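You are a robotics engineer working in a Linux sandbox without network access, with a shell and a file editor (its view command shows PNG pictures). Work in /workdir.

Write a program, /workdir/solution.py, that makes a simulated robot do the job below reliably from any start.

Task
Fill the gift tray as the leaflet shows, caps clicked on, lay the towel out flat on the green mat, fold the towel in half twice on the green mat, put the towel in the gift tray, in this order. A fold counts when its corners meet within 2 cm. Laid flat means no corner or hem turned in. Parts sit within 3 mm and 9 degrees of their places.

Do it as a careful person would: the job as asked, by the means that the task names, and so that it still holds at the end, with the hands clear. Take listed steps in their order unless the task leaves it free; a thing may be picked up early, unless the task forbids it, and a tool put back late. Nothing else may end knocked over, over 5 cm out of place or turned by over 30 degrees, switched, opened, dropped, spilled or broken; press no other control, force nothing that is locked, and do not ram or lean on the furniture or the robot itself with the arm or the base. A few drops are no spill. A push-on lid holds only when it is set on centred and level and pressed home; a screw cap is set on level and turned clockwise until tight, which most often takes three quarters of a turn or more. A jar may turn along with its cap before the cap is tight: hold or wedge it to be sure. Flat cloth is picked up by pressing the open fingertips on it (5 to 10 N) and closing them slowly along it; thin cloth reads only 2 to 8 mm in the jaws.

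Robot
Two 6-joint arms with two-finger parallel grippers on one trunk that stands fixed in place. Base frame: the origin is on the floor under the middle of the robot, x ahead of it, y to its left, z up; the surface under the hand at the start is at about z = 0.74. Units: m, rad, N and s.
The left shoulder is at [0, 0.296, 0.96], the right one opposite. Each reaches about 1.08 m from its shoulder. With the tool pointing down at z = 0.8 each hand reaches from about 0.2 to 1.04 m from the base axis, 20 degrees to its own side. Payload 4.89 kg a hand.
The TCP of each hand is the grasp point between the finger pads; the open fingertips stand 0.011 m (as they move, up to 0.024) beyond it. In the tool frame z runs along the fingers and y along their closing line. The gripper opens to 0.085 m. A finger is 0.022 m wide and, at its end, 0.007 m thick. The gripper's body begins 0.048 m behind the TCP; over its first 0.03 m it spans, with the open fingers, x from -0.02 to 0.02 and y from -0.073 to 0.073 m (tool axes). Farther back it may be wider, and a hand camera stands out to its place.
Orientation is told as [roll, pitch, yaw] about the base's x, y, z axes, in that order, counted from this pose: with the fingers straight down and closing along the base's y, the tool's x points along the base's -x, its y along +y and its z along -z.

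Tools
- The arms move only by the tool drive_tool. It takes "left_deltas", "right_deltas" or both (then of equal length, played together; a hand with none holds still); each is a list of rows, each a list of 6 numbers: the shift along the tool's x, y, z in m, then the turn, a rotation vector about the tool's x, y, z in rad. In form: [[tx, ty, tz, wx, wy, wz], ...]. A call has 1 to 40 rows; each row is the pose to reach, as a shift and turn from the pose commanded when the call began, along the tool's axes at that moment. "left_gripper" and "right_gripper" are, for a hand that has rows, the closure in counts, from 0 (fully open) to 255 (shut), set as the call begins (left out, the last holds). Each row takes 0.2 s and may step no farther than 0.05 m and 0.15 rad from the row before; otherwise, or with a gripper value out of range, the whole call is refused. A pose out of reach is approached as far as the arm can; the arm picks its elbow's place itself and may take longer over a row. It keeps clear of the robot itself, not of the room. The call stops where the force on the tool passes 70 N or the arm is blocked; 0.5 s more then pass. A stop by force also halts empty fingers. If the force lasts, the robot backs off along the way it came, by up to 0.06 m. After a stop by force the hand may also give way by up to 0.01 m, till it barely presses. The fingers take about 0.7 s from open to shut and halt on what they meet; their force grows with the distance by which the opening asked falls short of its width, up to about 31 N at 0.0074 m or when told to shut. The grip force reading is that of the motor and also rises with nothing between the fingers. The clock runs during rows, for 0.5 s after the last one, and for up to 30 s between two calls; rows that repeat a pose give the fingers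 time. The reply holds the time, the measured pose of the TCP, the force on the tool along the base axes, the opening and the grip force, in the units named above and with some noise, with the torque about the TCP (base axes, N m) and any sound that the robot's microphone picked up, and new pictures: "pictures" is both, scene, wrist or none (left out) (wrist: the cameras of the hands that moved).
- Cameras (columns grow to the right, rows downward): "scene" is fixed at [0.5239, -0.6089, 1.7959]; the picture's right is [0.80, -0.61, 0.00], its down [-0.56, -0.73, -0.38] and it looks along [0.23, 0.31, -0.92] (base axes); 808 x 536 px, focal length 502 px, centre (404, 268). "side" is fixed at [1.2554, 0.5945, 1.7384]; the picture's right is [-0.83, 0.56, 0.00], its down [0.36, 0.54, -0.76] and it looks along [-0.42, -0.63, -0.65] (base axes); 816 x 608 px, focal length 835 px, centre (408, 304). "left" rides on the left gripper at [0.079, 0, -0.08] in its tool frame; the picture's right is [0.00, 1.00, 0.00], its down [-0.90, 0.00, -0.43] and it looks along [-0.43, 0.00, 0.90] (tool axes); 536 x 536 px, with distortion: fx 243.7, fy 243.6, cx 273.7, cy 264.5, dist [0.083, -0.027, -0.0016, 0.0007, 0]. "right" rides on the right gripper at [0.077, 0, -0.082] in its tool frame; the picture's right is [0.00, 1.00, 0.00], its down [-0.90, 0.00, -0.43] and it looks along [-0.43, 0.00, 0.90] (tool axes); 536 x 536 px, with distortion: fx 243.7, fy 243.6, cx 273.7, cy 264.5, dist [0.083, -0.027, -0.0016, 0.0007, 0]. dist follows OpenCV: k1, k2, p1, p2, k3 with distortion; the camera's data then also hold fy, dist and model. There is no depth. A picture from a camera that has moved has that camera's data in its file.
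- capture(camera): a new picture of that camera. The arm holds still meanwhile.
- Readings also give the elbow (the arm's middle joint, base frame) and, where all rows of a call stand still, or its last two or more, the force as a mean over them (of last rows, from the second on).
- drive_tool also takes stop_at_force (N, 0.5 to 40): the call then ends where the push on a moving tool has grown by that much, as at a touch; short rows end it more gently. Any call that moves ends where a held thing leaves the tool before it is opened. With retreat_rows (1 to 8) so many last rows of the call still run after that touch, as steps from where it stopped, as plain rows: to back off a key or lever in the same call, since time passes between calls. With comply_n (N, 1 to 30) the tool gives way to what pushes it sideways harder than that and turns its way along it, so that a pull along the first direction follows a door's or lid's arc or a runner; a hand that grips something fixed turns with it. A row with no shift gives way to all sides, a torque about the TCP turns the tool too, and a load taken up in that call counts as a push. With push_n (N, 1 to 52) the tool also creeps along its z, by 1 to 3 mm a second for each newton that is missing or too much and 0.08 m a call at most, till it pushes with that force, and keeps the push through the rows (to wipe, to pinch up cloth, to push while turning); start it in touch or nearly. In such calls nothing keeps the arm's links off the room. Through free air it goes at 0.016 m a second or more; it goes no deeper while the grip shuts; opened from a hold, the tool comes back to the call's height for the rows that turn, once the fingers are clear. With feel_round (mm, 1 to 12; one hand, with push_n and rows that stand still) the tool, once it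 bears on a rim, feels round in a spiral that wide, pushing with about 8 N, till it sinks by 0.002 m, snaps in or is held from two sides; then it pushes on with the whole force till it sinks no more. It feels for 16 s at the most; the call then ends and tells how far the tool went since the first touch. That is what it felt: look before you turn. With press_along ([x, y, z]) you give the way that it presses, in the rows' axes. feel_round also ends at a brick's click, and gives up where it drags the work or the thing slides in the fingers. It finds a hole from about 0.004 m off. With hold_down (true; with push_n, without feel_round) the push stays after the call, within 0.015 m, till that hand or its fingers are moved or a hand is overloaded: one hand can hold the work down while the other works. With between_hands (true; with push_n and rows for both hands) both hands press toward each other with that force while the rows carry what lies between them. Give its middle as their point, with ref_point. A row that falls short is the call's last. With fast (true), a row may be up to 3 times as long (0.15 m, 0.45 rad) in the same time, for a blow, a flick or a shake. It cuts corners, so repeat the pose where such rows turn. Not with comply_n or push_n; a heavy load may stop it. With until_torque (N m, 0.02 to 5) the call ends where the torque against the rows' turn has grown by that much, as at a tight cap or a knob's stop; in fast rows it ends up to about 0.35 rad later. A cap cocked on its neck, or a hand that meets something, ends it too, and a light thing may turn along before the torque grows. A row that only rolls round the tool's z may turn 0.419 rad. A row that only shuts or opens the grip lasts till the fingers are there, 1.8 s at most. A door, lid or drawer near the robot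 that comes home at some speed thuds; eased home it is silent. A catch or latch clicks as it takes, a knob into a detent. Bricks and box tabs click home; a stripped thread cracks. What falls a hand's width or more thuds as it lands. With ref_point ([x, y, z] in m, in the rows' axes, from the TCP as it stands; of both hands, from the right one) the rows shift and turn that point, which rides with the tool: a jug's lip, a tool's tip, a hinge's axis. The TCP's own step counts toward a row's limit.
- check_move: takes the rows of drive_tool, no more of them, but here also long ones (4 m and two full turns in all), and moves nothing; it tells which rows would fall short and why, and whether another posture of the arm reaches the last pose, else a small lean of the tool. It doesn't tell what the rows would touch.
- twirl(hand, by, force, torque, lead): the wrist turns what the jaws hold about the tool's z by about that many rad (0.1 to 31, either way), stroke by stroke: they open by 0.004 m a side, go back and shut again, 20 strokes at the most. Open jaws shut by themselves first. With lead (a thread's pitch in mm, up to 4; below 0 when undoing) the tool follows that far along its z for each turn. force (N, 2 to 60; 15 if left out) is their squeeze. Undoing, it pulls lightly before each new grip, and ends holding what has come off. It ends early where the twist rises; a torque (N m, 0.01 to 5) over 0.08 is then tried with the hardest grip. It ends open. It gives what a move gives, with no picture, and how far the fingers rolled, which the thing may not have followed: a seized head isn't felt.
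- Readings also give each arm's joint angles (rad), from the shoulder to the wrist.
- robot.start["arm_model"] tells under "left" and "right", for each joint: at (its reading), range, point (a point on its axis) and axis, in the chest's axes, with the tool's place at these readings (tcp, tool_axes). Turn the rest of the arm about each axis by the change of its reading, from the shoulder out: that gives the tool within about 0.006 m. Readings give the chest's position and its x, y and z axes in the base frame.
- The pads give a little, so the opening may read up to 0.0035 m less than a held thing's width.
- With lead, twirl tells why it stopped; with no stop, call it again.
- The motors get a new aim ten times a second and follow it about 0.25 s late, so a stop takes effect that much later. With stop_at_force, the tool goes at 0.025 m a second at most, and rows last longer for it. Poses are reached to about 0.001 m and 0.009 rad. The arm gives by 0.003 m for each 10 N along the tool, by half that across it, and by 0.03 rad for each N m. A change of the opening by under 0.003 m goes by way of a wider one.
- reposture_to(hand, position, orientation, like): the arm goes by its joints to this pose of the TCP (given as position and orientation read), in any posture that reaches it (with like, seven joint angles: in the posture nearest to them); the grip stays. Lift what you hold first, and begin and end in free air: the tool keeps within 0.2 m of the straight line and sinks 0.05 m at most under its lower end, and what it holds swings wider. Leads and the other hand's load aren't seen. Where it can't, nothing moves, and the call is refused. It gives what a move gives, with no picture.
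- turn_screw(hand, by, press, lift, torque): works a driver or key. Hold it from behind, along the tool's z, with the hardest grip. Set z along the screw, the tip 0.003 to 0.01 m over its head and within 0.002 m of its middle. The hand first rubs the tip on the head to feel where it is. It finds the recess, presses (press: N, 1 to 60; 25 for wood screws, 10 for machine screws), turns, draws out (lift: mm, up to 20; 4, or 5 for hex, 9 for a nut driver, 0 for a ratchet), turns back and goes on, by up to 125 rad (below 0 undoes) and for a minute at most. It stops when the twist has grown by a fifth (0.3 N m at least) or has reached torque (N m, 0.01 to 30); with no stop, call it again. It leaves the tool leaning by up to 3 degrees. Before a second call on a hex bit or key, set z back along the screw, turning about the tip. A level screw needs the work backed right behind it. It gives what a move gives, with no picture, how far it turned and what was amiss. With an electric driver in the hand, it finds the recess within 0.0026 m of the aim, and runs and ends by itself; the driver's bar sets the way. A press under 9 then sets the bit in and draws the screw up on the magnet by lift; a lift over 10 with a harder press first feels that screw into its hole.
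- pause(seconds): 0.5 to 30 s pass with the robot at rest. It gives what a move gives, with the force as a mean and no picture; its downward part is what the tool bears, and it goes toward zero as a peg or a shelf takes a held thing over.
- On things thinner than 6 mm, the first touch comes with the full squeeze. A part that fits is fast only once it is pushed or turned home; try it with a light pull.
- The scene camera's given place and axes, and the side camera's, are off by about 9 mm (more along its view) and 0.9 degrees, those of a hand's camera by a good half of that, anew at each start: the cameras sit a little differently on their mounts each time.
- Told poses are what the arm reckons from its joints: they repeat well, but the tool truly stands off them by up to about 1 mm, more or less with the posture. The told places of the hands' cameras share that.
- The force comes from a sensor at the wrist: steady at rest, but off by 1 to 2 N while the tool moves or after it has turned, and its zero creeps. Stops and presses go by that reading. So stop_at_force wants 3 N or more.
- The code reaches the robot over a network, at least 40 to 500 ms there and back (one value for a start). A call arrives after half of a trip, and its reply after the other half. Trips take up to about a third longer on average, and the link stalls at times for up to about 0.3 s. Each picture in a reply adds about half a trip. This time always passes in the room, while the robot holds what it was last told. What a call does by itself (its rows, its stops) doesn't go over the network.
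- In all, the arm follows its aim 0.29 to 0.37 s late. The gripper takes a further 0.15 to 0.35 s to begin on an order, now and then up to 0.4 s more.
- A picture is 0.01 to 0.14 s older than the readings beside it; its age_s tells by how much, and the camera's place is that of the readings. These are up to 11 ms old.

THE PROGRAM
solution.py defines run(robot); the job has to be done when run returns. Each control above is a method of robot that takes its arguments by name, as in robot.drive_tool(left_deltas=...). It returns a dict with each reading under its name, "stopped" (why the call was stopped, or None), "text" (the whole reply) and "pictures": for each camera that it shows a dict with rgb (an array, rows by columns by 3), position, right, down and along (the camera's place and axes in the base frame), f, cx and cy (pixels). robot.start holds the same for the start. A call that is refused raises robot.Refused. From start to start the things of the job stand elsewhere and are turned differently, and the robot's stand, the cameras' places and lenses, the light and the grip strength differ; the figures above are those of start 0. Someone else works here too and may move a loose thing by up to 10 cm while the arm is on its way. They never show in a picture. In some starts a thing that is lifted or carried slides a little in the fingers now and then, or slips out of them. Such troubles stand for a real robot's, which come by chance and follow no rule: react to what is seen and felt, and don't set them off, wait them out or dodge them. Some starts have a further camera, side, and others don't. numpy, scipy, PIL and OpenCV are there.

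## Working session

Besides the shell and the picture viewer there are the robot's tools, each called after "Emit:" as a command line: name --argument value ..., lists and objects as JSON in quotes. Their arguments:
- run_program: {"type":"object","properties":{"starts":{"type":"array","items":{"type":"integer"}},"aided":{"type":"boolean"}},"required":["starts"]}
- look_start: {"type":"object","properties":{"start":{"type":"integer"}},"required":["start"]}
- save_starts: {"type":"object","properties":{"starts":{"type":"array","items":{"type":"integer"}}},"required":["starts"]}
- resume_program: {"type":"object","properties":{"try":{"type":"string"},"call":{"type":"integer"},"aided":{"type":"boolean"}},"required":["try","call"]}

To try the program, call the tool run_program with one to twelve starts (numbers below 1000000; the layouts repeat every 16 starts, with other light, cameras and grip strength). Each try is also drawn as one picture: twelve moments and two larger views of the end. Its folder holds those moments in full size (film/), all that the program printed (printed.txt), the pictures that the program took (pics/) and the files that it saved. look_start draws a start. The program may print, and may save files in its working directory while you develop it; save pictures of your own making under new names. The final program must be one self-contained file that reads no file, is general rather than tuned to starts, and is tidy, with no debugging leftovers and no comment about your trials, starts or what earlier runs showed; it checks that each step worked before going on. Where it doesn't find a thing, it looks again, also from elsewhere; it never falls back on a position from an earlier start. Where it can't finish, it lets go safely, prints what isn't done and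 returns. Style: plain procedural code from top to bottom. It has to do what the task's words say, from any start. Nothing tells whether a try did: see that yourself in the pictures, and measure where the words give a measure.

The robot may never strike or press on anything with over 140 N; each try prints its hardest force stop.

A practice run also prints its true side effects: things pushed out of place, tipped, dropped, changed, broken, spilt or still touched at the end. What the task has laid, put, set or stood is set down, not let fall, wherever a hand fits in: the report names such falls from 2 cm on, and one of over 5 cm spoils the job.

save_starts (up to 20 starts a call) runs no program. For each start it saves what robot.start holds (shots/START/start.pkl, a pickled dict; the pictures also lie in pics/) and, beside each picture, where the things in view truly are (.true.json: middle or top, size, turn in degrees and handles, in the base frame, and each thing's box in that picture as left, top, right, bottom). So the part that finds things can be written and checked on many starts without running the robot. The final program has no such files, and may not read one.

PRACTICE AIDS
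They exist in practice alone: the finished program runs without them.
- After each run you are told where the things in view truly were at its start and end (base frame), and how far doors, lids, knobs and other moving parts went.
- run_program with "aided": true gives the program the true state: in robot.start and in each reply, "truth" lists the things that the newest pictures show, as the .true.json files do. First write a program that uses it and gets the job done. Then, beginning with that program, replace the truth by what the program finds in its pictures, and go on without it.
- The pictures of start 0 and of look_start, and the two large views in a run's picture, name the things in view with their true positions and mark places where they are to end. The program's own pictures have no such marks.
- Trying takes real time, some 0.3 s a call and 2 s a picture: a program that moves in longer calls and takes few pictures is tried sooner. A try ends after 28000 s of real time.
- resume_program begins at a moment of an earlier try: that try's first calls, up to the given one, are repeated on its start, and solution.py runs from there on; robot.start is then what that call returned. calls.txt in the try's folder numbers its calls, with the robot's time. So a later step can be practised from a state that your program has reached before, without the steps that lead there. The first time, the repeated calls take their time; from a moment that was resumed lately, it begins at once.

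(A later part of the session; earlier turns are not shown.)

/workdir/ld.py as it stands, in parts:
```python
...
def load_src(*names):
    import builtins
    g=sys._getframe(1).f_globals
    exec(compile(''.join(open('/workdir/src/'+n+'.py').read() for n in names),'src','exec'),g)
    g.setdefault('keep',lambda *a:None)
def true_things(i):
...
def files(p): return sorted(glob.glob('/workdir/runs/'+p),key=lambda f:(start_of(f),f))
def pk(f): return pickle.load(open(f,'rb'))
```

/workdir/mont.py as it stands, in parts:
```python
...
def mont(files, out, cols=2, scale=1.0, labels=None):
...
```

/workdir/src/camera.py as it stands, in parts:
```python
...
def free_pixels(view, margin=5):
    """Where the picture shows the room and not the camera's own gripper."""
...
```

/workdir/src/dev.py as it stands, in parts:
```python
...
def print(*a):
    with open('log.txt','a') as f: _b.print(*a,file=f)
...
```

```bash
cd /workdir && cat src/towel.py
```

```text
# ---------------------------------------------------------------- seeing the towel

TOWEL_SIZE = np.array([0.275, 0.41])
CLOTH_TOP = TABLE + 0.003
PINCH_INSET = 0.035
PINCH_WIDTH = 0.065
SINGLE_LAYER = 0.0082


class Slipped(Exception):
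    """A hand does not hold what it should."""


def on_mat(x, y, z=TABLE):
    middle, yaw = state["mat"]
    return at_height(middle + turn(UP * yaw) @ vec(x, y, 0), z)


def other(hand):
    return "right" if hand == "left" else "left"


def towel_outline(view, z=CLOTH_TOP):
    """The towel's outline seen from above, one point every millimetre, or None."""
    grid = plan_grid(on_mat(0, -0.03), 0.28, 0.48, z, 0.001)
    red, blue = colour_ratios(view["rgb"], 0.8)
    purple = sample(np.where(free_pixels(view) > 0, blue + 0.3 * red, -1).astype(np.float32), project(view, grid))
    patch = largest_patch(cv2.morphologyEx(np.uint8(purple > 0.12), cv2.MORPH_OPEN, np.ones((3, 3))))
    if patch.sum() < 5000:
        return None
    border = max(cv2.findContours(np.uint8(patch), cv2.RETR_EXTERNAL, cv2.CHAIN_APPROX_NONE)[0], key=len)[:, 0]
    points = ndimage.gaussian_filter1d(grid[border[:, 1], border[:, 0]], 1.0, axis=0, mode="wrap")
    if area(points) < 0:
        points = points[::-1]
    length = np.r_[0, np.cumsum(np.linalg.norm(np.diff(points, axis=0), axis=1))]
    return np.column_stack([np.interp(np.arange(0, length[-1], 0.001), length, points[:, k]) for k in range(3)])


def area(points):
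    following = np.roll(points, -1, axis=0)
    return float(np.sum(points[:, 0] * following[:, 1] - points[:, 1] * following[:, 0]) / 2)


def outline_tips(points, view):
    """The pointed places of an outline, the likeliest corners of the towel first."""
    shade = np.log(cv2.GaussianBlur(view["rgb"].astype(np.float32), (0, 0), 0.7).sum(axis=2) + 10)
    inside = np.stack(np.meshgrid(*[np.linspace(0.006, 0.036, 10)] * 2), axis=-1)
    ahead, behind = np.roll(points, -25, axis=0) - points, np.roll(points, 25, axis=0) - points
    angles = np.arctan2(np.cross(ahead, behind)[:, 2], np.sum(ahead * behind, axis=1)) % (2 * math.pi)
    tips = []
    for i in np.flatnonzero((angles == ndimage.minimum_filter1d(angles, 41, mode="wrap")) & (angles < 2.4)):
        legs, bend = [], 0.0
        for way in (1, -1):
            leg = points[(i + way * np.arange(5, 36)) % len(points)]
            legs.append(unit(leg[-1] - leg[0]))
            bend += np.abs(np.cross(leg - leg[0], legs[-1])[:, 2]).max()
        angle = math.acos(np.clip(legs[0] @ legs[1], -1, 1))
        creases = sample(shade, project(view, points[i] + inside @ legs)).std()
        tips.append({"point": points[i], "legs": legs, "inward": bearing(legs[0] + legs[1]), "angle": angle,
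                     "doubt": abs(angle - math.pi / 2) + 100 * bend + 3 * creases})
    return sorted(tips, key=lambda tip: tip["doubt"])


def see_towel(hand, target, distance=0.42):
    """Outline and tips of the towel from above; looks again from higher up where it finds none."""
    for extra in (0.0, 0.08):
        view = look_from(hand, *viewpoint(hand, target, distance + extra, 0.0), grip=0)
        points = towel_outline(view)
        keep("towel", (view, dev_towel(), state["mat"][0], points))
        if points is not None:
            return points, outline_tips(points, view)
    raise GiveUp("the towel is nowhere to be seen")


def fitted_rectangle(points):
    """Corners of the smallest rectangle round an outline: far left, near left, near right, far right."""
    middle, sides, angle = cv2.minAreaRect(points[:, :2].astype(np.float32))
    corners = rectangle(vec(*middle, CLOTH_TOP), sides[0] / 2, sides[1] / 2, math.radians(angle))
    return np.roll(corners, -np.argmax((corners - corners.mean(axis=0)) @ heading(state["mat"][1] + math.pi / 4)), axis=0)


def lies_flat(points):
    corners = fitted_rectangle(points)
    sides = np.sort([norm(corners[0] - corners[1]), norm(corners[1] - corners[2])])
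    gaps = [np.linalg.norm(points - corner, axis=1).min() for corner in corners]
    print("   flat?", sides.round(4), np.round(gaps, 4), round(area(points) / TOWEL_SIZE.prod(), 3))
    return max(gaps) < 0.012 and (sides > TOWEL_SIZE - 0.008).all() and area(points) > 0.96 * TOWEL_SIZE.prod()


# ---------------------------------------------------------------- handling cloth

def fingertip_pose(tip, axes, width=0.0):
    return tip - axes[:, 2] * tip_length(width), axes


def pinch_axes(hand, point, inward, later=()):
    """Tool axes for a pinch whose ridge runs along inward, such that the wrist can follow the later directions."""
    options = []
    for flip in (0.0, math.pi):
        arm = arm_posture(hand, point, hand_axes())[0]
        roll = wrap(inward + flip - arm)
        if any(abs(roll + wrap(angle - inward)) > 2.85 for angle in later):
            continue
        for lean in np.arange(-0.6, 0.41, 0.05):
            axes = hand_axes(inward + flip, lean)
            if all(in_reach(hand, *fingertip_pose(at_height(point, z), axes)) for z in (TABLE, TABLE + 0.06)):
                options.append((abs(lean) + 0.05 * flip + 0.02 * abs(roll), flip, axes))
    return min(options, key=lambda option: option[0])[1:] if options else None


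def pinch(hand, point, inward, later=(), width=PINCH_WIDTH, force=7):
    """Press the open fingertips on the cloth and close them; the hand stays down on the table."""
    found = pinch_axes(hand, point, inward, later)
    if found is None:
        raise Slipped("out of reach")
    state["flip"][hand], axes = found
    travel({hand: [fingertip_pose(at_height(point, TABLE + z), axes, width) for z in (0.075, 0.018)]},
           grips={hand: counts(width)})
    move(hand, *fingertip_pose(at_height(point, TABLE - 0.005), axes, width), step=0.004, stop_at_force=5)
    set_grip(hand, 255, rows=4, push_n=force)
    show("pinched", hand)
    shift(hand, UP * 0.004)


def holding(hand, tip, inward, tilt=0.0):
    """The pose in which a hand holds its pinch at tip with the ridge along inward; tilt points the fingers ahead."""
    axes = turn([0.0, -tilt, 0.0]) @ hand_axes(inward + state["flip"][hand])
    return fingertip_pose(tip, stretched_to(hand, tip - axes[:, 2] * 0.024, axes))


def carry_cloth(paths, step=0.025, rest=0):
    """Move pinches through waypoints (tip, inward) and make sure that the cloth has come along."""
    reply = travel({hand: [holding(hand, *goal) for goal in path] for hand, path in paths.items()}, step=step, rest=rest)
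    show("carried"); dev_towel()
    if reply["stopped"] or min(opening(hand) for hand in paths) < 0.0015:
        raise Slipped("the towel left the fingers")


def let_go(hands, width=0.05):
    drive({hand: [aim(hand)] * 4 for hand in hands}, {hand: counts(width) for hand in hands})
    clear = {hand: aim(hand)[0] - aim(hand)[1][:, 2] * 0.07 for hand in hands}
    travel({hand: [(clear[hand], stretched_to(hand, clear[hand], aim(hand)[1]))] for hand in hands}, step=0.02)


def fingertip(hand):
    point, axes = aim(hand)
    return point + axes[:, 2] * tip_length(0.0)


def both_hands(path, half, inward, **options):
    """Carry two pinches side by side through places (x on the mat, height)."""
    carry_cloth({hand: [(on_mat(x, side * half, TABLE + z), inward[hand]) for x, z in path]
                 for hand, side in zip(HANDS, (1, -1))}, **options)


def facing(way):
    """The directions of the two ridges when the cloth trails the hands, or hangs between them (way 0)."""
    return {hand: state["mat"][1] + math.atan2(-side, -way) for hand, side in zip(HANDS, (1, -1))}


def pinch_corner(hand, tip, later=()):
    pinch(hand, tip["point"] + heading(tip["inward"]) * PINCH_INSET, tip["inward"], later)


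def lift_corner(hand, tip, later=()):
    pinch_corner(hand, tip, later)
    carry_cloth({hand: [(at_height(fingertip(hand), TABLE + 0.04), tip["inward"])]}, step=0.01)


def pull_taut(x, inward):
    """Hang the towel from both hands and draw them apart till it is taut; returns half of the span that is not."""
    half = min(norm(fingertip("left") - fingertip("right")) / 2 - 0.005, 0.15)
    both_hands([(x, 0.31)], half, inward, rest=3)
    reply = travel({hand: [holding(hand, on_mat(x, side * 0.21, TABLE + 0.31), inward[hand])]
                    for hand, side in zip(HANDS, (1, -1))}, step=0.005, stop_at_force=3)
    half = norm(fingertip("left") - fingertip("right")) / 2
    show("taut %.3f" % (2 * half)); dev_towel()
    if not reply["stopped"]:
        raise Slipped("the towel does not come taut")
    return half - 0.009


def draw_toward_robot(half, inward, depth, end):
    both_hands([(0.15, depth + 0.04)], half, inward, rest=4)
    both_hands([(0.1, depth - 0.02), (-0.1, 0.06), (end + 0.03, 0.03), (end, 0.012)], half, inward)


def draw_over_table_edge(half, inward):
    """Let the towel hang in front of the table and draw it over the edge, which combs its hem out."""
    both_hands([(-0.29, 0.31), (-0.29, 0.07), (-0.2, 0.05), (0.07, 0.035), (0.112, 0.01)], half, inward)


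def drag_out(tip):
    """Hang the towel from the left hand and draw it over the mat, so that its lowest corner trails flat."""
    back = state["mat"][1] - math.pi / 2
    carry_cloth({"left": [(at_height(fingertip("left"), TABLE + 0.04), tip["inward"])]}, step=0.01)
    carry_cloth({"left": [(on_mat(-0.05, 0.0, TABLE + 0.36), tip["inward"]), (on_mat(-0.05, 0.0, TABLE + 0.5), tip["inward"]),
                          (on_mat(-0.05, -0.02, TABLE + 0.5), back), (on_mat(-0.05, -0.18, TABLE + 0.5), back)]}, step=0.035, rest=4)
    end = on_mat(-0.04, 0.32, TABLE + 0.03)
    carry_cloth({"left": [(on_mat(-0.04, -0.13, TABLE + 0.44), back), (on_mat(-0.04, 0.12, TABLE + 0.25), back), (end, back)]})
    trailing = max(see_towel("right", on_mat(-0.02, -0.03), 0.36)[1], key=lambda t: norm(t["point"] - end))
    return trailing, norm(trailing["point"] - end)


def take_diagonal(tips):
    """Find a corner with the left hand and drag the towel out by it; returns the opposite corner and its distance."""
    for _ in range(3):
        park("right")
        tips = [t for t in tips if pinch_axes("left", t["point"] + heading(t["inward"]) * PINCH_INSET, t["inward"])][:3]
        if not tips:
            break
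        for tip in tips:
            pinch_corner("left", tip)
            if 0.0015 < opening("left") < SINGLE_LAYER or tip is tips[-1]:
                break
            let_go(["left"])
        corner, length = drag_out(tip)
        print("   trailing", corner["point"].round(3), round(length, 3), round(corner["angle"], 2), round(corner["doubt"], 2))
        if length > norm(TOWEL_SIZE) - PINCH_INSET - 0.03:
            return corner, length
        let_go(["left"])
        tips = [corner]
    raise Slipped("no corner was caught")


def open_out(tips):
    """By way of the diagonal, get a long edge into the hands and draw the towel out by it."""
    corner, length = take_diagonal(tips)
    diagonal = unit(at_height(fingertip("left") - corner["point"], 0))
    short_leg = min(corner["legs"], key=lambda leg: leg @ diagonal)
    mover, side = ("right", -1) if np.cross(diagonal, short_leg)[2] > 0 else ("left", 1)
    print("   mover", mover, [round(float(leg @ diagonal), 2) for leg in corner["legs"]])
    lift_corner("right", corner, later=[facing(0)["right"]])
    half = min(length - PINCH_INSET + 0.015, 0.43) / 2
    both_hands([(-0.1, 0.27), (-0.22, 0.27)], half, facing(0), rest=3)
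    both_hands([(-0.18, 0.21), (0.02, 0.06), (0.11, 0.012)], half, facing(0))
    let_go([mover])
    tips = see_towel(mover, on_mat(-0.03, 0.05 * side), 0.32)[1]
    lift_corner(mover, min(tips, key=lambda t: norm(t["point"] - on_mat(-0.11, 0.07 * side))), later=[facing(-1)[mover]])
    draw_toward_robot(pull_taut(0.0, facing(-1)), facing(-1), 0.25, -0.2)
    let_go(HANDS)


def towel_corners(tips):
    """Far left, near left, near right and far right corner."""
    return [max(tips, key=lambda t: t["point"] @ heading(state["mat"][1] + angle))["point"]
            for angle in np.radians([45, 135, 225, 315])]


def slide_onto_mat(tips, width):
    """Press on the two far corners and slide the towel to the middle of the mat, which draws it smooth."""
    corners = towel_corners(tips)
    along = unit(corners[0] - corners[3])
    inward = np.cross(UP, along)
    half = norm(corners[0] - corners[3]) / 2 - 0.015 - width / 2
    paths = {}
    for hand, corner, side in (("left", corners[0], 1), ("right", corners[3], -1)):
        start = corner - along * side * (0.015 + width / 2) + inward * 0.02
        end = on_mat(0.105, side * (half + 0.004), TABLE + 0.003)
        axes = next(axes for axes in (hand_axes(state["mat"][1], lean) for lean in np.arange(0.0, 0.45, 0.05))
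                    if in_reach(hand, *fingertip_pose(end + UP * 0.05, axes)))
        travel({hand: [fingertip_pose(at_height(start, TABLE + z), axes, width) for z in (0.075, 0.018)]},
               grips={hand: counts(width)})
        move(hand, *fingertip_pose(at_height(start, TABLE - 0.005), axes, width), step=0.004, stop_at_force=4)
        paths[hand] = [(aim(hand)[0] + at_height(end - start, 0), axes)]
    travel(paths, step=0.01, push_n=5)
    show("slid")
    let_go(HANDS, width)


def lay_flat():
    V = layout()
    width = (0.0, 0.035)[V // 2 % 2]
    again = False
    for attempt in range(3):
        park("left")
        points, tips = see_towel("right", on_mat(0, 0))
        if area(points) > 0.9 * TOWEL_SIZE.prod() and (lies_flat(points) or True):
            return points, tips
        try:
            again = not again and area(points) > 0.7 * TOWEL_SIZE.prod()
            if again:
                for hand, side in (("right", -1), ("left", 1)):
                    tip = max(tips, key=lambda t: t["point"] @ heading(state["mat"][1] + math.atan2(side, -1)))
                    lift_corner(hand, tip, later=[facing(-1)[hand]])
                draw_toward_robot(pull_taut(0.0, facing(-1)), facing(-1), 0.25, -0.2)
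                let_go(HANDS)
            else:
                open_out(tips)
            park("left")
            points, tips = see_towel("right", on_mat(-0.05, 0))
            if area(points) > 0.6 * TOWEL_SIZE.prod():
                slide_onto_mat(tips, width)
        except Slipped as trouble:
            print("SLIP", trouble)
            let_go(HANDS)
    raise GiveUp("the towel does not lie flat")


def lay_crease(places, ridges, way, depth, run):
    """Draw a towel that hangs by its crease down along x, the hands ending at the given places."""
    tilt = 0.7 if way < 0 else 0.0
    def stage(back, height, share):
        return {hand: [(place + heading(state["mat"][1]) * -way * back + UP * height, ridges[hand], tilt * share)]
                for hand, place in places.items()}
    carry_cloth(stage(run, depth + 0.035, 0.0), rest=4)
    stages = [stage(run - 0.03, depth - 0.01, 0.0), stage(0.25 * run, 0.05, 0.8), stage(0.0, 0.022, 1.0), stage(0.0, 0.016, 1.0)]
    carry_cloth({hand: [s[hand][0] for s in stages] for hand in places}, step=0.02)
    let_go(list(places), 0.035)


def fold_twice(tips):
    V = layout()
    way = (-1, 1)[V % 2]
    corners = towel_corners(tips)
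    middles = {"left": (corners[0] + corners[1]) / 2, "right": (corners[2] + corners[3]) / 2}
    along = unit(middles["left"] - middles["right"])
    for hand, side in zip(HANDS, (1, -1)):
        pinch(hand, middles[hand] - along * side * 0.018, bearing(-along * side), width=0.055)
    half = norm(middles["left"] - middles["right"]) / 2 - 0.018
    carry_cloth({hand: [(at_height(fingertip(hand), TABLE + 0.17), facing(0)[hand])] for hand in HANDS})
    lay_crease({hand: on_mat(-0.12, side * half) for hand, side in zip(HANDS, (1, -1))}, facing(0), -1, 0.135, 0.25)
    park("left")
    points, tips = see_towel("right", on_mat(-0.05, 0))
    corners = towel_corners(tips)
    across = bearing(corners[0] + corners[3] - corners[1] - corners[2])
    ridge = state["mat"][1] + math.pi / 2
    pinch("right", np.mean(corners, axis=0) + heading(across) * (0.0, 0.015)[V // 4 % 2], across, later=[ridge], width=0.07)
    carry_cloth({"right": [(at_height(fingertip("right"), TABLE + 0.24), across)]})
    lay_crease({"right": on_mat(0.1 if way > 0 else -0.15, -0.05)}, {"right": ridge}, way, 0.2, 0.29)
    return see_towel("right", on_mat(0, -0.05), 0.3)


def put_in_tray(tips, goal):
    way = (-1, 1)[layout() % 2]
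    corners = towel_corners(tips)
    left, right = (corners[0], corners[3]) if way > 0 else (corners[1], corners[2])
    along = unit(left - right)
    pinch("right", (left + right) / 2 + np.cross(UP, along) * way * 0.03, bearing(along), width=0.06)
    carry_cloth({"right": [(at_height(fingertip("right") + np.cross(UP, along) * way * 0.1, TABLE + 0.24), bearing(along))]})
    lay_crease({"right": goal + vec(0.07 if way > 0 else -0.09, 0, 0.006)}, {"right": state["mat"][1] + math.pi / 2}, way, 0.18, 0.29 if way > 0 else 0.2)
    view = look_from("right", *viewpoint("right", goal, 0.3, 0.0))
    keep("towel", (view, dev_towel(), goal, None))
```

```bash
cd /workdir && cat ld.py mont.py && ls runs/008_start0 runs/002_start0/pics && python -c "
import json
d=json.load(open('shots/0/pics/000_scene.true.json')) if False else None
" ; ls shots/0 shots/0/pics; cat shots/0/pics/*scene*.true.json | head -c 6000
```

```text
import sys,glob,pickle,json,time
sys.path.insert(0,'/workdir')
from mont import mont
def load_src(*names):
    import builtins
    g=sys._getframe(1).f_globals
    exec(compile(''.join(open('/workdir/src/'+n+'.py').read() for n in names),'src','exec'),g)
    g.setdefault('keep',lambda *a:None)
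def true_things(i):
    T={}
    for j in (i%16,i%16+16):
      for c in ['scene','left','right','side']:
        try:
            for t in json.load(open(f'/workdir/shots/{j}/pics/000_{c}.true.json'))['things']:
                T[t['name']+('_top' if 'top' in t else '')]=t
        except FileNotFoundError: pass
    return T
def start_of(f): return int(f.split('_start')[1].split('/')[0].split('_')[0])
def files(p): return sorted(glob.glob('/workdir/runs/'+p),key=lambda f:(start_of(f),f))
def pk(f): return pickle.load(open(f,'rb'))
import sys, cv2, numpy as np
def mont(files, out, cols=2, scale=1.0, labels=None):
    ims=[cv2.imread(f) if isinstance(f,str) else f for f in files]
    ims=[cv2.resize(i,None,fx=scale,fy=scale,interpolation=cv2.INTER_AREA if scale<1 else cv2.INTER_CUBIC) for i in ims]
    h=max(i.shape[0] for i in ims); w=max(i.shape[1] for i in ims)
    rows=(len(ims)+cols-1)//cols
    M=np.zeros((rows*h,cols*w,3),np.uint8)
    for k,i in enumerate(ims):
        r,c=divmod(k,cols); M[r*h:r*h+i.shape[0],c*w:c*w+i.shape[1]]=i
        if labels: cv2.putText(M,str(labels[k]),(c*w+4,r*h+18),0,0.6,(0,255,255),2)
    cv2.imwrite(out,M)
if __name__=='__main__':
    mont(sys.argv[4:],sys.argv[1],int(sys.argv[2]),float(sys.argv[3]))
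runs/002_start0/pics:
000_left.json
000_left.png
000_right.json
000_right.png
000_scene.json
000_scene.png
000_side.json
000_side.png
001_right.json
001_right.png
002_right.json
002_right.png
004_right.json
004_right.png
005_right.json
005_right.png
006_right.json
006_right.png
008_right.json
008_right.png
009_right.json
009_right.png
012_right.json
012_right.png
013_right.json
013_right.png
014_right.json
014_right.png
016_right.json
016_right.png
017_right.json
017_right.png
018_right.json
018_right.png
019_right.json
019_right.png
021_right.json
021_right.png
022_right.json
022_right.png
024_scene.json
024_scene.png

runs/008_start0:
calls.txt
film
film.png
k001_scene.pkl
k002_calib_left.pkl
k003_calib_right.pkl
k004_survey.pkl
log.txt
pics
printed.txt
solution.py
shots/0:
pics
start.pkl

shots/0/pics:
000_left.json
000_left.png
000_left.true.json
000_right.json
000_right.png
000_right.true.json
000_scene.json
000_scene.png
000_scene.true.json
000_side.json
000_side.png
000_side.true.json
{"time_s": 0.0, "things": [{"name": "cork insert", "centre": [0.847, -0.646, 0.767], "size": [0.181, 0.055, 0.032], "yaw": 107.0, "tilt": 0, "foot_top_z": [0.751, 0.783], "box": [498, 345, 590, 420]}, {"name": "mist bottle", "centre": [0.756, -0.546, 0.791], "size": [0.026, 0.026, 0.08], "yaw": 159.0, "tilt": 0, "foot_top_z": [0.751, 0.831], "box": [470, 358, 487, 377]}, {"name": "balm tin", "centre": [0.651, -0.702, 0.756], "size": [0.034, 0.034, 0.032], "yaw": 46.0, "tilt": 0, "foot_top_z": [0.74, 0.772], "box": [477, 457, 497, 476]}, {"name": "gift case", "centre": [1.01, -0.596, 0.749], "size": [0.035, 0.035, 0.018], "yaw": -92.0, "tilt": 0, "foot_top_z": [0.74, 0.758], "box": [569, 310, 590, 330]}, {"name": "gift card", "centre": [0.654, -0.639, 0.777], "size": [0.003, 0.044, 0.052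], "yaw": -176.0, "tilt": 0, "foot_top_z": [0.751, 0.803], "box": [460, 427, 479, 448]}, {"name": "mist cap", "centre": [0.584, -0.561, 0.751], "size": [0.026, 0.026, 0.023], "yaw": -78.0, "tilt": 0, "foot_top_z": [0.74, 0.763], "box": [410, 421, 423, 435]}, {"name": "balm lid", "centre": [0.684, -0.562, 0.757], "size": [0.036, 0.036, 0.012], "yaw": 59.0, "tilt": 0, "foot_top_z": [0.751, 0.763], "box": [446, 388, 464, 407]}, {"name": "towel", "centre": [0.761, -0.026, 0.76], "corners": [[0.635, -0.018, 0.743], [0.85, -0.112, 0.75], [0.851, -0.043, 0.768], [0.717, 0.098, 0.748]], "top_z": 0.799, "own_corners": [[0.688, -0.082, 0.77], [0.635, -0.018, 0.743], [0.684, -0.01, 0.757], [0.85, -0.112, 0.75]], "lies_open": 0.28, "box": [295, 165, 391, 241]}, {"name": "green mat", "top": [0.775, -0.04, 0.74], "size": [0.47, 0.35], "yaw": 90.0}, {"name": "gift tray", "top": [0.753, -0.395, 0.746], "size": [0.184, 0.266], "yaw": -90.0}, {"name": "gift tray", "centre": [0.785, -0.395, 0.752], "size": [0.198, 0.345, 0.024], "yaw": -90.0, "tilt": 0, "foot_top_z": [0.74, 0.764], "box": [399, 232, 531, 386]}, {"name": "gift board", "centre": [0.799, -0.595, 0.75], "size": [0.34, 0.15, 0.02], "yaw": -176.0, "tilt": 0, "foot_top_z": [0.74, 0.76], "box": [427, 302, 588, 462]}]}
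```

View /workdir/start0/pics/000_scene.png

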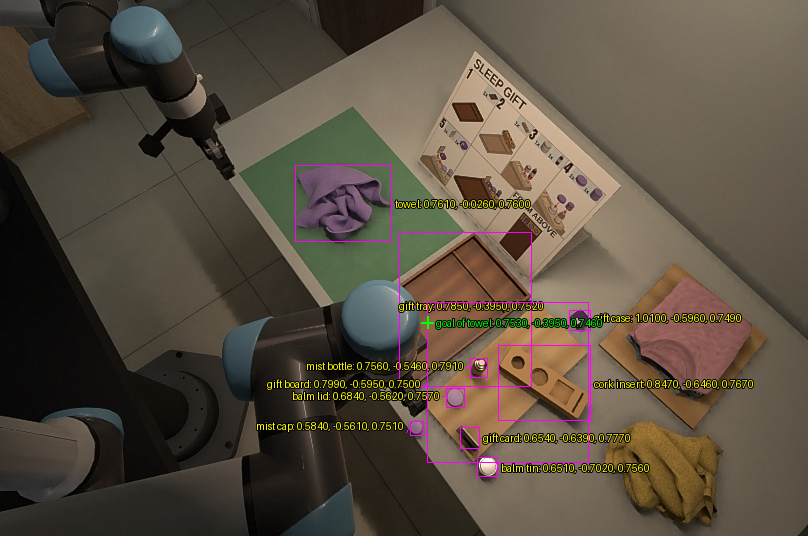

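```bash
cd /workdir && cat > t2.py <<'EOF'
from ld import *
load_src('motion','camera')
ims=[]
for f in files('008_*/k*survey.pkl')[:2]:
    views,mat,mount=pk(f)
    print(f,len(views))
    for v in views[:5]+views[6:7]:
        im=v['rgb'][...,::-1].copy()
        fr=free_pixels(v,0)
        c,_=cv2.findContours(1-fr,cv2.RETR_LIST,cv2.CHAIN_APPROX_NONE)
        cv2.drawContours(im,c,-1,(0,255,0),1)
        ims.append(im)
mont(ims[:6],'v/a.png',3,1.0)
mont(ims[6:],'v/b.png',3,1.0)
EOF
python t2.py
python - <<'EOF'
import sys; sys.path.insert(0,'/workdir')
from ld import *
for i in range(16):
    T=true_things(i)
    print('---',i)
    for n in ['cork insert','mist bottle','balm tin','gift case','gift card','mist cap','balm lid','gift board','gift tray']:
        t=T.get(n)
        if t: print('  ',n[:11].ljust(11),t['centre'],t['yaw'],t['tilt'],t['foot_top_z'],end=';')
        else: print('  ',n,'None',end=';')
        if n in('balm tin','mist cap'): print()
    print()
EOF
```

```text
/workdir/runs/008_start0/k004_survey.pkl 8
/workdir/runs/008_start4/k004_survey.pkl 8
--- 0
   cork insert [0.847, -0.646, 0.767] 107.0 0 [0.751, 0.783];   mist bottle [0.756, -0.546, 0.791] 159.0 0 [0.751, 0.831];   balm tin    [0.651, -0.702, 0.756] 46.0 0 [0.74, 0.772];
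   gift case   [1.01, -0.596, 0.749] -92.0 0 [0.74, 0.758];   gift card   [0.654, -0.639, 0.777] -176.0 0 [0.751, 0.803];   mist cap    [0.584, -0.561, 0.751] -78.0 0 [0.74, 0.763];
   balm lid    [0.684, -0.562, 0.757] 59.0 0 [0.751, 0.763];   gift board  [0.799, -0.595, 0.75] -176.0 0 [0.74, 0.76];   gift tray   [0.785, -0.395, 0.752] -90.0 0 [0.74, 0.764];
--- 1
   cork insert [0.854, -0.766, 0.764] 122.0 5 [0.74, 0.787];   mist bottle [0.686, -0.744, 0.78] -60.0 0 [0.74, 0.82];   balm tin    [0.899, -0.581, 0.767] 97.0 0 [0.751, 0.783];
   gift case   [0.995, -0.568, 0.749] -15.0 0 [0.74, 0.758];   gift card   [0.637, -0.685, 0.777] -180.0 0 [0.751, 0.803];   mist cap    [0.591, -0.591, 0.751] -101.0 0 [0.74, 0.763];
   balm lid    [0.83, -0.616, 0.757] -142.0 0 [0.751, 0.763];   gift board  [0.785, -0.65, 0.75] -180.0 0 [0.74, 0.76];   gift tray   [0.785, -0.445, 0.752] -90.0 0 [0.74, 0.764];
--- 2
   cork insert [0.85, -0.686, 0.767] -180.0 0 [0.751, 0.783];   mist bottle [0.678, -0.644, 0.791] -76.0 0 [0.751, 0.831];   balm tin    [0.79, -0.623, 0.767] 26.0 0 [0.751, 0.783];
   gift case   [0.97, -0.621, 0.755] 176.0 22 [0.739, 0.77];   gift card   [0.637, -0.685, 0.777] -180.0 0 [0.751, 0.803];   mist cap    [0.613, -0.74, 0.751] 151.0 0 [0.74, 0.763];
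   balm lid    [0.728, -0.783, 0.746] 163.0 0 [0.74, 0.752];   gift board  [0.785, -0.65, 0.75] -180.0 0 [0.74, 0.76];   gift tray   [0.785, -0.445, 0.752] -90.0 0 [0.74, 0.764];
--- 3
   cork insert [0.807, -0.712, 0.767] -178.0 0 [0.751, 0.783];   mist bottle [0.599, -0.689, 0.78] -178.0 0 [0.74, 0.82];   balm tin    [0.794, -0.605, 0.767] -1.0 0 [0.751, 0.783];
   gift case   [0.953, -0.647, 0.76] 152.0 0 [0.751, 0.769];   gift card   [0.637, -0.685, 0.777] -180.0 0 [0.751, 0.803];   mist cap    [0.631, -0.764, 0.751] 67.0 0 [0.74, 0.763];
   balm lid    [0.771, -0.827, 0.746] -163.0 0 [0.74, 0.752];   gift board None;   gift tray None;
--- 4
   cork insert [0.773, -0.73, 0.756] -167.0 0 [0.74, 0.772];   mist bottle [1.022, -0.528, 0.78] 139.0 0 [0.74, 0.82];   balm tin    [1.025, -0.635, 0.756] 166.0 0 [0.74, 0.772];
   gift case   [0.95, -0.643, 0.76] 103.0 0 [0.751, 0.769];   gift card   [0.687, -0.635, 0.777] -180.0 0 [0.751, 0.803];   mist cap    [0.633, -0.587, 0.753] -98.0 89 [0.735, 0.771];
   balm lid    [0.82, -0.616, 0.757] 121.0 0 [0.751, 0.763];   gift board None;   gift tray None;
--- 5
   cork insert [0.9, -0.686, 0.767] -180.0 0 [0.751, 0.783];   mist bottle [0.725, -0.69, 0.791] -33.0 0 [0.751, 0.831];   balm tin    [0.855, -0.754, 0.756] 28.0 0 [0.74, 0.772];
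   gift case   [1.038, -0.652, 0.749] 125.0 0 [0.74, 0.758];   gift card   [0.687, -0.685, 0.777] -180.0 0 [0.751, 0.803];   mist cap    [0.772, -0.621, 0.762] -159.0 0 [0.751, 0.774];
   balm lid    [0.833, -0.587, 0.757] 171.0 0 [0.751, 0.763];   gift board None;   gift tray None;
--- 6
   cork insert [0.85, -0.686, 0.767] -180.0 0 [0.751, 0.783];   mist bottle [0.716, -0.767, 0.78] -76.0 0 [0.74, 0.82];   balm tin    [0.895, -0.754, 0.756] 126.0 0 [0.74, 0.772];
   gift case   [0.643, -0.621, 0.76] -21.0 0 [0.751, 0.769];   gift card   [0.637, -0.685, 0.777] -180.0 0 [0.751, 0.803];   mist cap    [0.992, -0.598, 0.751] 141.0 0 [0.74, 0.763];
   balm lid    [0.686, -0.719, 0.757] 84.0 0 [0.751, 0.763];   gift board None;   gift tray None;
--- 7
   cork insert [0.895, -0.677, 0.767] -1.0 0 [0.751, 0.783];   mist bottle [0.594, -0.63, 0.78] -131.0 0 [0.74, 0.82];   balm tin    [0.59, -0.694, 0.756] -3.0 0 [0.74, 0.772];
   gift case   [0.827, -0.753, 0.749] -89.0 0 [0.74, 0.758];   gift card   [0.637, -0.685, 0.777] -180.0 0 [0.751, 0.803];   mist cap    [0.924, -0.588, 0.762] -155.0 0 [0.751, 0.774];
   balm lid    [0.754, -0.78, 0.746] 58.0 0 [0.74, 0.752];   gift board  [0.785, -0.65, 0.75] -180.0 0 [0.74, 0.76];   gift tray   [0.785, -0.445, 0.752] -90.0 0 [0.74, 0.764];
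--- 8
   cork insert [0.884, -0.691, 0.767] 16.0 0 [0.751, 0.783];   mist bottle [0.676, -0.675, 0.791] -57.0 0 [0.751, 0.831];   balm tin    [0.75, -0.76, 0.756] 64.0 0 [0.74, 0.772];
   gift case   [1.002, -0.601, 0.749] 20.0 0 [0.74, 0.758];   gift card   [0.637, -0.685, 0.777] -180.0 0 [0.751, 0.803];   mist cap    [0.657, -0.581, 0.762] 98.0 0 [0.751, 0.774];
   balm lid    [0.735, -0.655, 0.757] 29.0 0 [0.751, 0.763];   gift board None;   gift tray None;
--- 9
   cork insert [0.856, -0.736, 0.762] -150.0 5 [0.74, 0.784];   mist bottle [0.671, -0.598, 0.791] -3.0 0 [0.751, 0.831];   balm tin    [0.617, -0.568, 0.767] 59.0 0 [0.751, 0.783];
   gift case   [0.987, -0.568, 0.749] 160.0 0 [0.74, 0.758];   gift card   [0.637, -0.635, 0.777] -180.0 0 [0.751, 0.803];   mist cap    [0.59, -0.638, 0.753] -82.0 90 [0.738, 0.768];
   balm lid    [0.702, -0.754, 0.746] 153.0 0 [0.74, 0.752];   gift board  [0.785, -0.6, 0.75] -180.0 0 [0.74, 0.76];   gift tray   [0.785, -0.395, 0.752] -90.0 0 [0.74, 0.764];
--- 10
   cork insert [1.028, -0.635, 0.764] 72.0 9 [0.74, 0.789];   mist bottle [0.796, -0.668, 0.791] 2.0 0 [0.751, 0.831];   balm tin    [0.875, -0.735, 0.756] 180.0 0 [0.74, 0.772];
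   gift case   [0.913, -0.553, 0.76] 47.0 0 [0.751, 0.769];   gift card   [0.69, -0.642, 0.777] -177.0 0 [0.751, 0.803];   mist cap    [0.727, -0.725, 0.751] -121.0 0 [0.74, 0.763];
   balm lid    [0.748, -0.575, 0.757] -92.0 0 [0.751, 0.763];   gift board None;   gift tray None;
--- 11
   cork insert [0.909, -0.732, 0.763] -82.0 4 [0.742, 0.785];   mist bottle [0.769, -0.582, 0.791] -145.0 0 [0.751, 0.831];   balm tin    [0.812, -0.735, 0.756] 88.0 0 [0.74, 0.772];
   gift case   [0.916, -0.545, 0.76] -49.0 0 [0.751, 0.769];   gift card   [0.712, -0.65, 0.777] -175.0 0 [0.751, 0.803];   mist cap    [1.043, -0.599, 0.756] -27.0 27 [0.738, 0.774];
   balm lid    [0.7, -0.59, 0.757] -97.0 0 [0.751, 0.763];   gift board None;   gift tray None;
--- 12
   cork insert [0.897, -0.692, 0.767] 168.0 0 [0.751, 0.783];   mist bottle [0.953, -0.593, 0.791] -60.0 0 [0.751, 0.831];   balm tin    [0.841, -0.773, 0.756] -22.0 0 [0.74, 0.772];
   gift case   [0.779, -0.779, 0.749] -108.0 0 [0.74, 0.758];   gift card   [0.637, -0.685, 0.777] -180.0 0 [0.751, 0.803];   mist cap    [0.583, -0.65, 0.751] 123.0 0 [0.74, 0.763];
   balm lid    [0.736, -0.646, 0.757] 133.0 0 [0.751, 0.763];   gift board  [0.785, -0.65, 0.75] -180.0 0 [0.74, 0.76];   gift tray   [0.785, -0.445, 0.752] -90.0 0 [0.74, 0.764];
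--- 13
   cork insert [0.942, -0.686, 0.767] 3.0 7 [0.74, 0.793];   mist bottle [0.752, -0.677, 0.791] -134.0 0 [0.751, 0.831];   balm tin    [0.804, -0.752, 0.756] 9.0 0 [0.74, 0.772];
   gift case   [0.694, -0.602, 0.76] -19.0 0 [0.751, 0.769];   gift card   [0.62, -0.683, 0.777] 178.0 0 [0.751, 0.803];   mist cap    [0.648, -0.77, 0.751] -24.0 0 [0.74, 0.763];
   balm lid    [0.781, -0.605, 0.757] 81.0 0 [0.751, 0.763];   gift board None;   gift tray None;
--- 14
   cork insert [0.824, -0.72, 0.767] 36.0 0 [0.751, 0.783];   mist bottle [0.662, -0.747, 0.78] -76.0 0 [0.74, 0.82];   balm tin    [1.003, -0.718, 0.767] 43.0 0 [0.751, 0.783];
   gift case   [0.885, -0.604, 0.76] -33.0 0 [0.751, 0.769];   gift card   [0.687, -0.685, 0.777] -180.0 0 [0.751, 0.803];   mist cap    [0.749, -0.588, 0.762] -127.0 0 [0.751, 0.774];
   balm lid    [0.64, -0.607, 0.746] -93.0 0 [0.74, 0.752];   gift board  [0.835, -0.65, 0.75] -180.0 0 [0.74, 0.76];   gift tray   [0.835, -0.445, 0.752] -90.0 0 [0.74, 0.764];
--- 15
   cork insert [0.853, -0.739, 0.766] 128.0 6 [0.74, 0.791];   mist bottle [0.719, -0.77, 0.78] 57.0 0 [0.74, 0.82];   balm tin    [0.594, -0.75, 0.756] -97.0 0 [0.74, 0.772];
   gift case   [0.794, -0.595, 0.76] -93.0 0 [0.751, 0.769];   gift card   [0.637, -0.685, 0.777] -180.0 0 [0.751, 0.803];   mist cap    [0.583, -0.609, 0.753] 101.0 90 [0.735, 0.771];
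   balm lid    [0.732, -0.622, 0.757] -115.0 0 [0.751, 0.763];   gift board  [0.785, -0.65, 0.75] -180.0 0 [0.74, 0.76];   gift tray   [0.785, -0.445, 0.752] -90.0 0 [0.74, 0.764];
```

View /workdir/v/a.png

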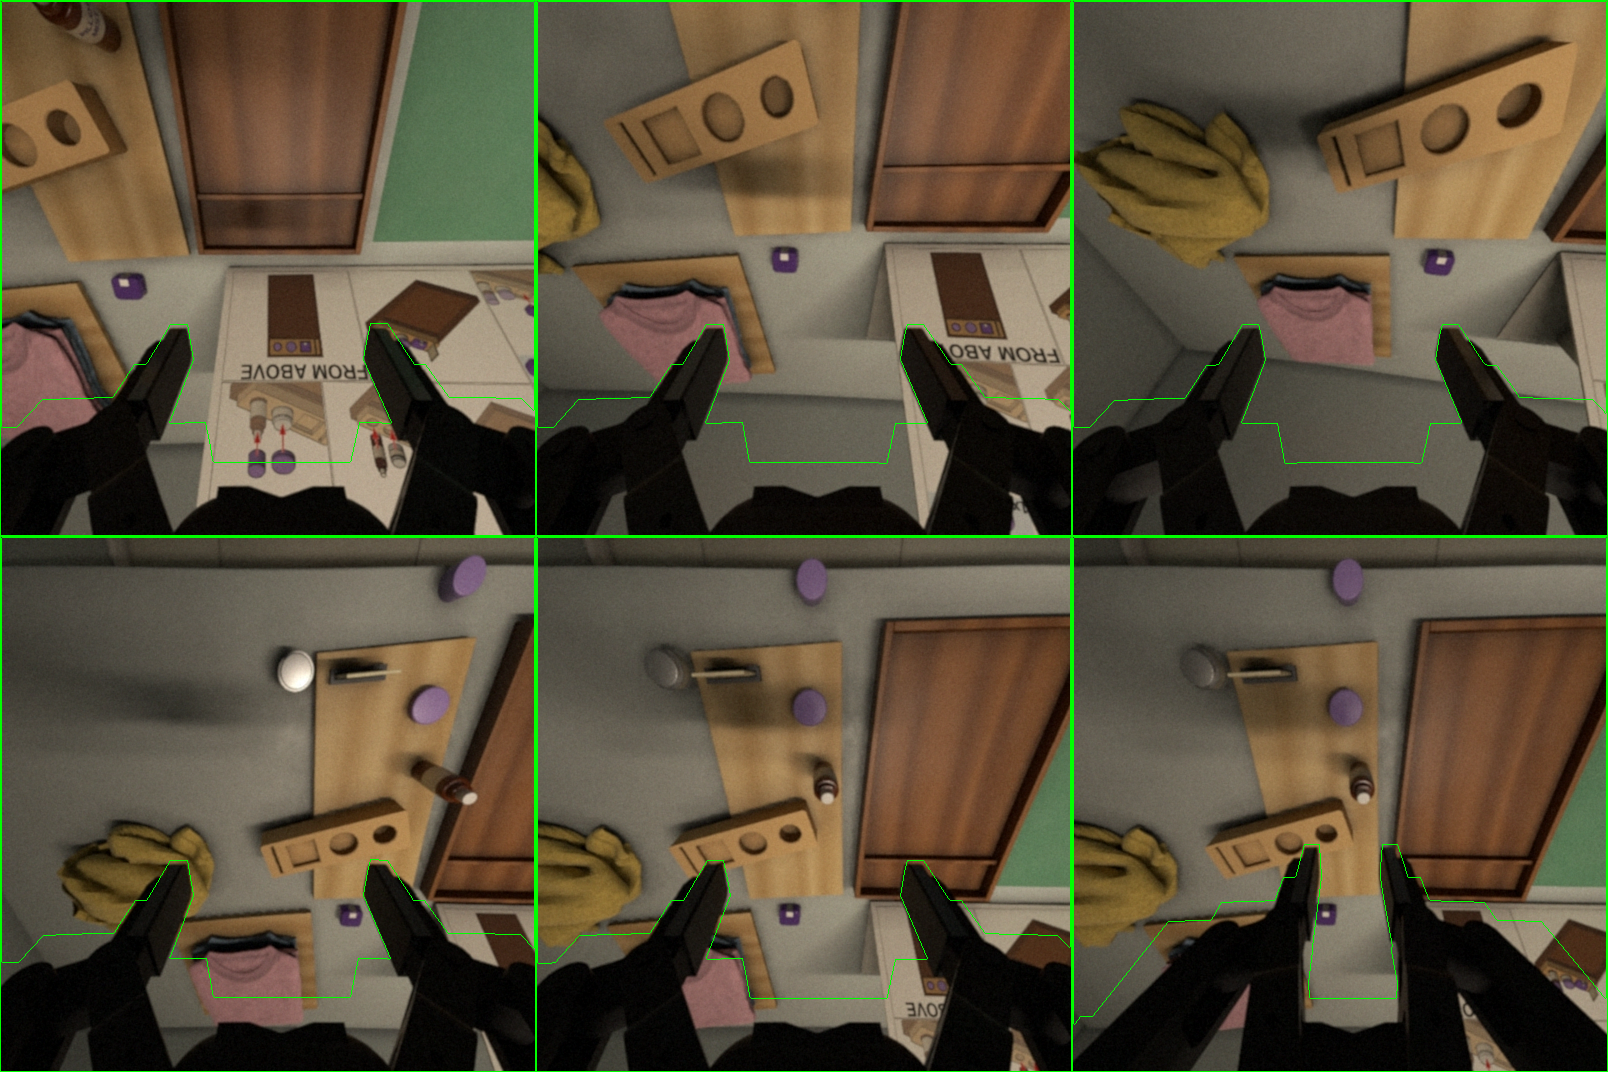

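```bash
cd /workdir && python mont.py v/a.png 4 0.75 runs/002_start0/pics/00[1-9]_right.png runs/002_start0/pics/01*_right.png runs/002_start0/pics/02*_right.png
```

```text
(no output)
```

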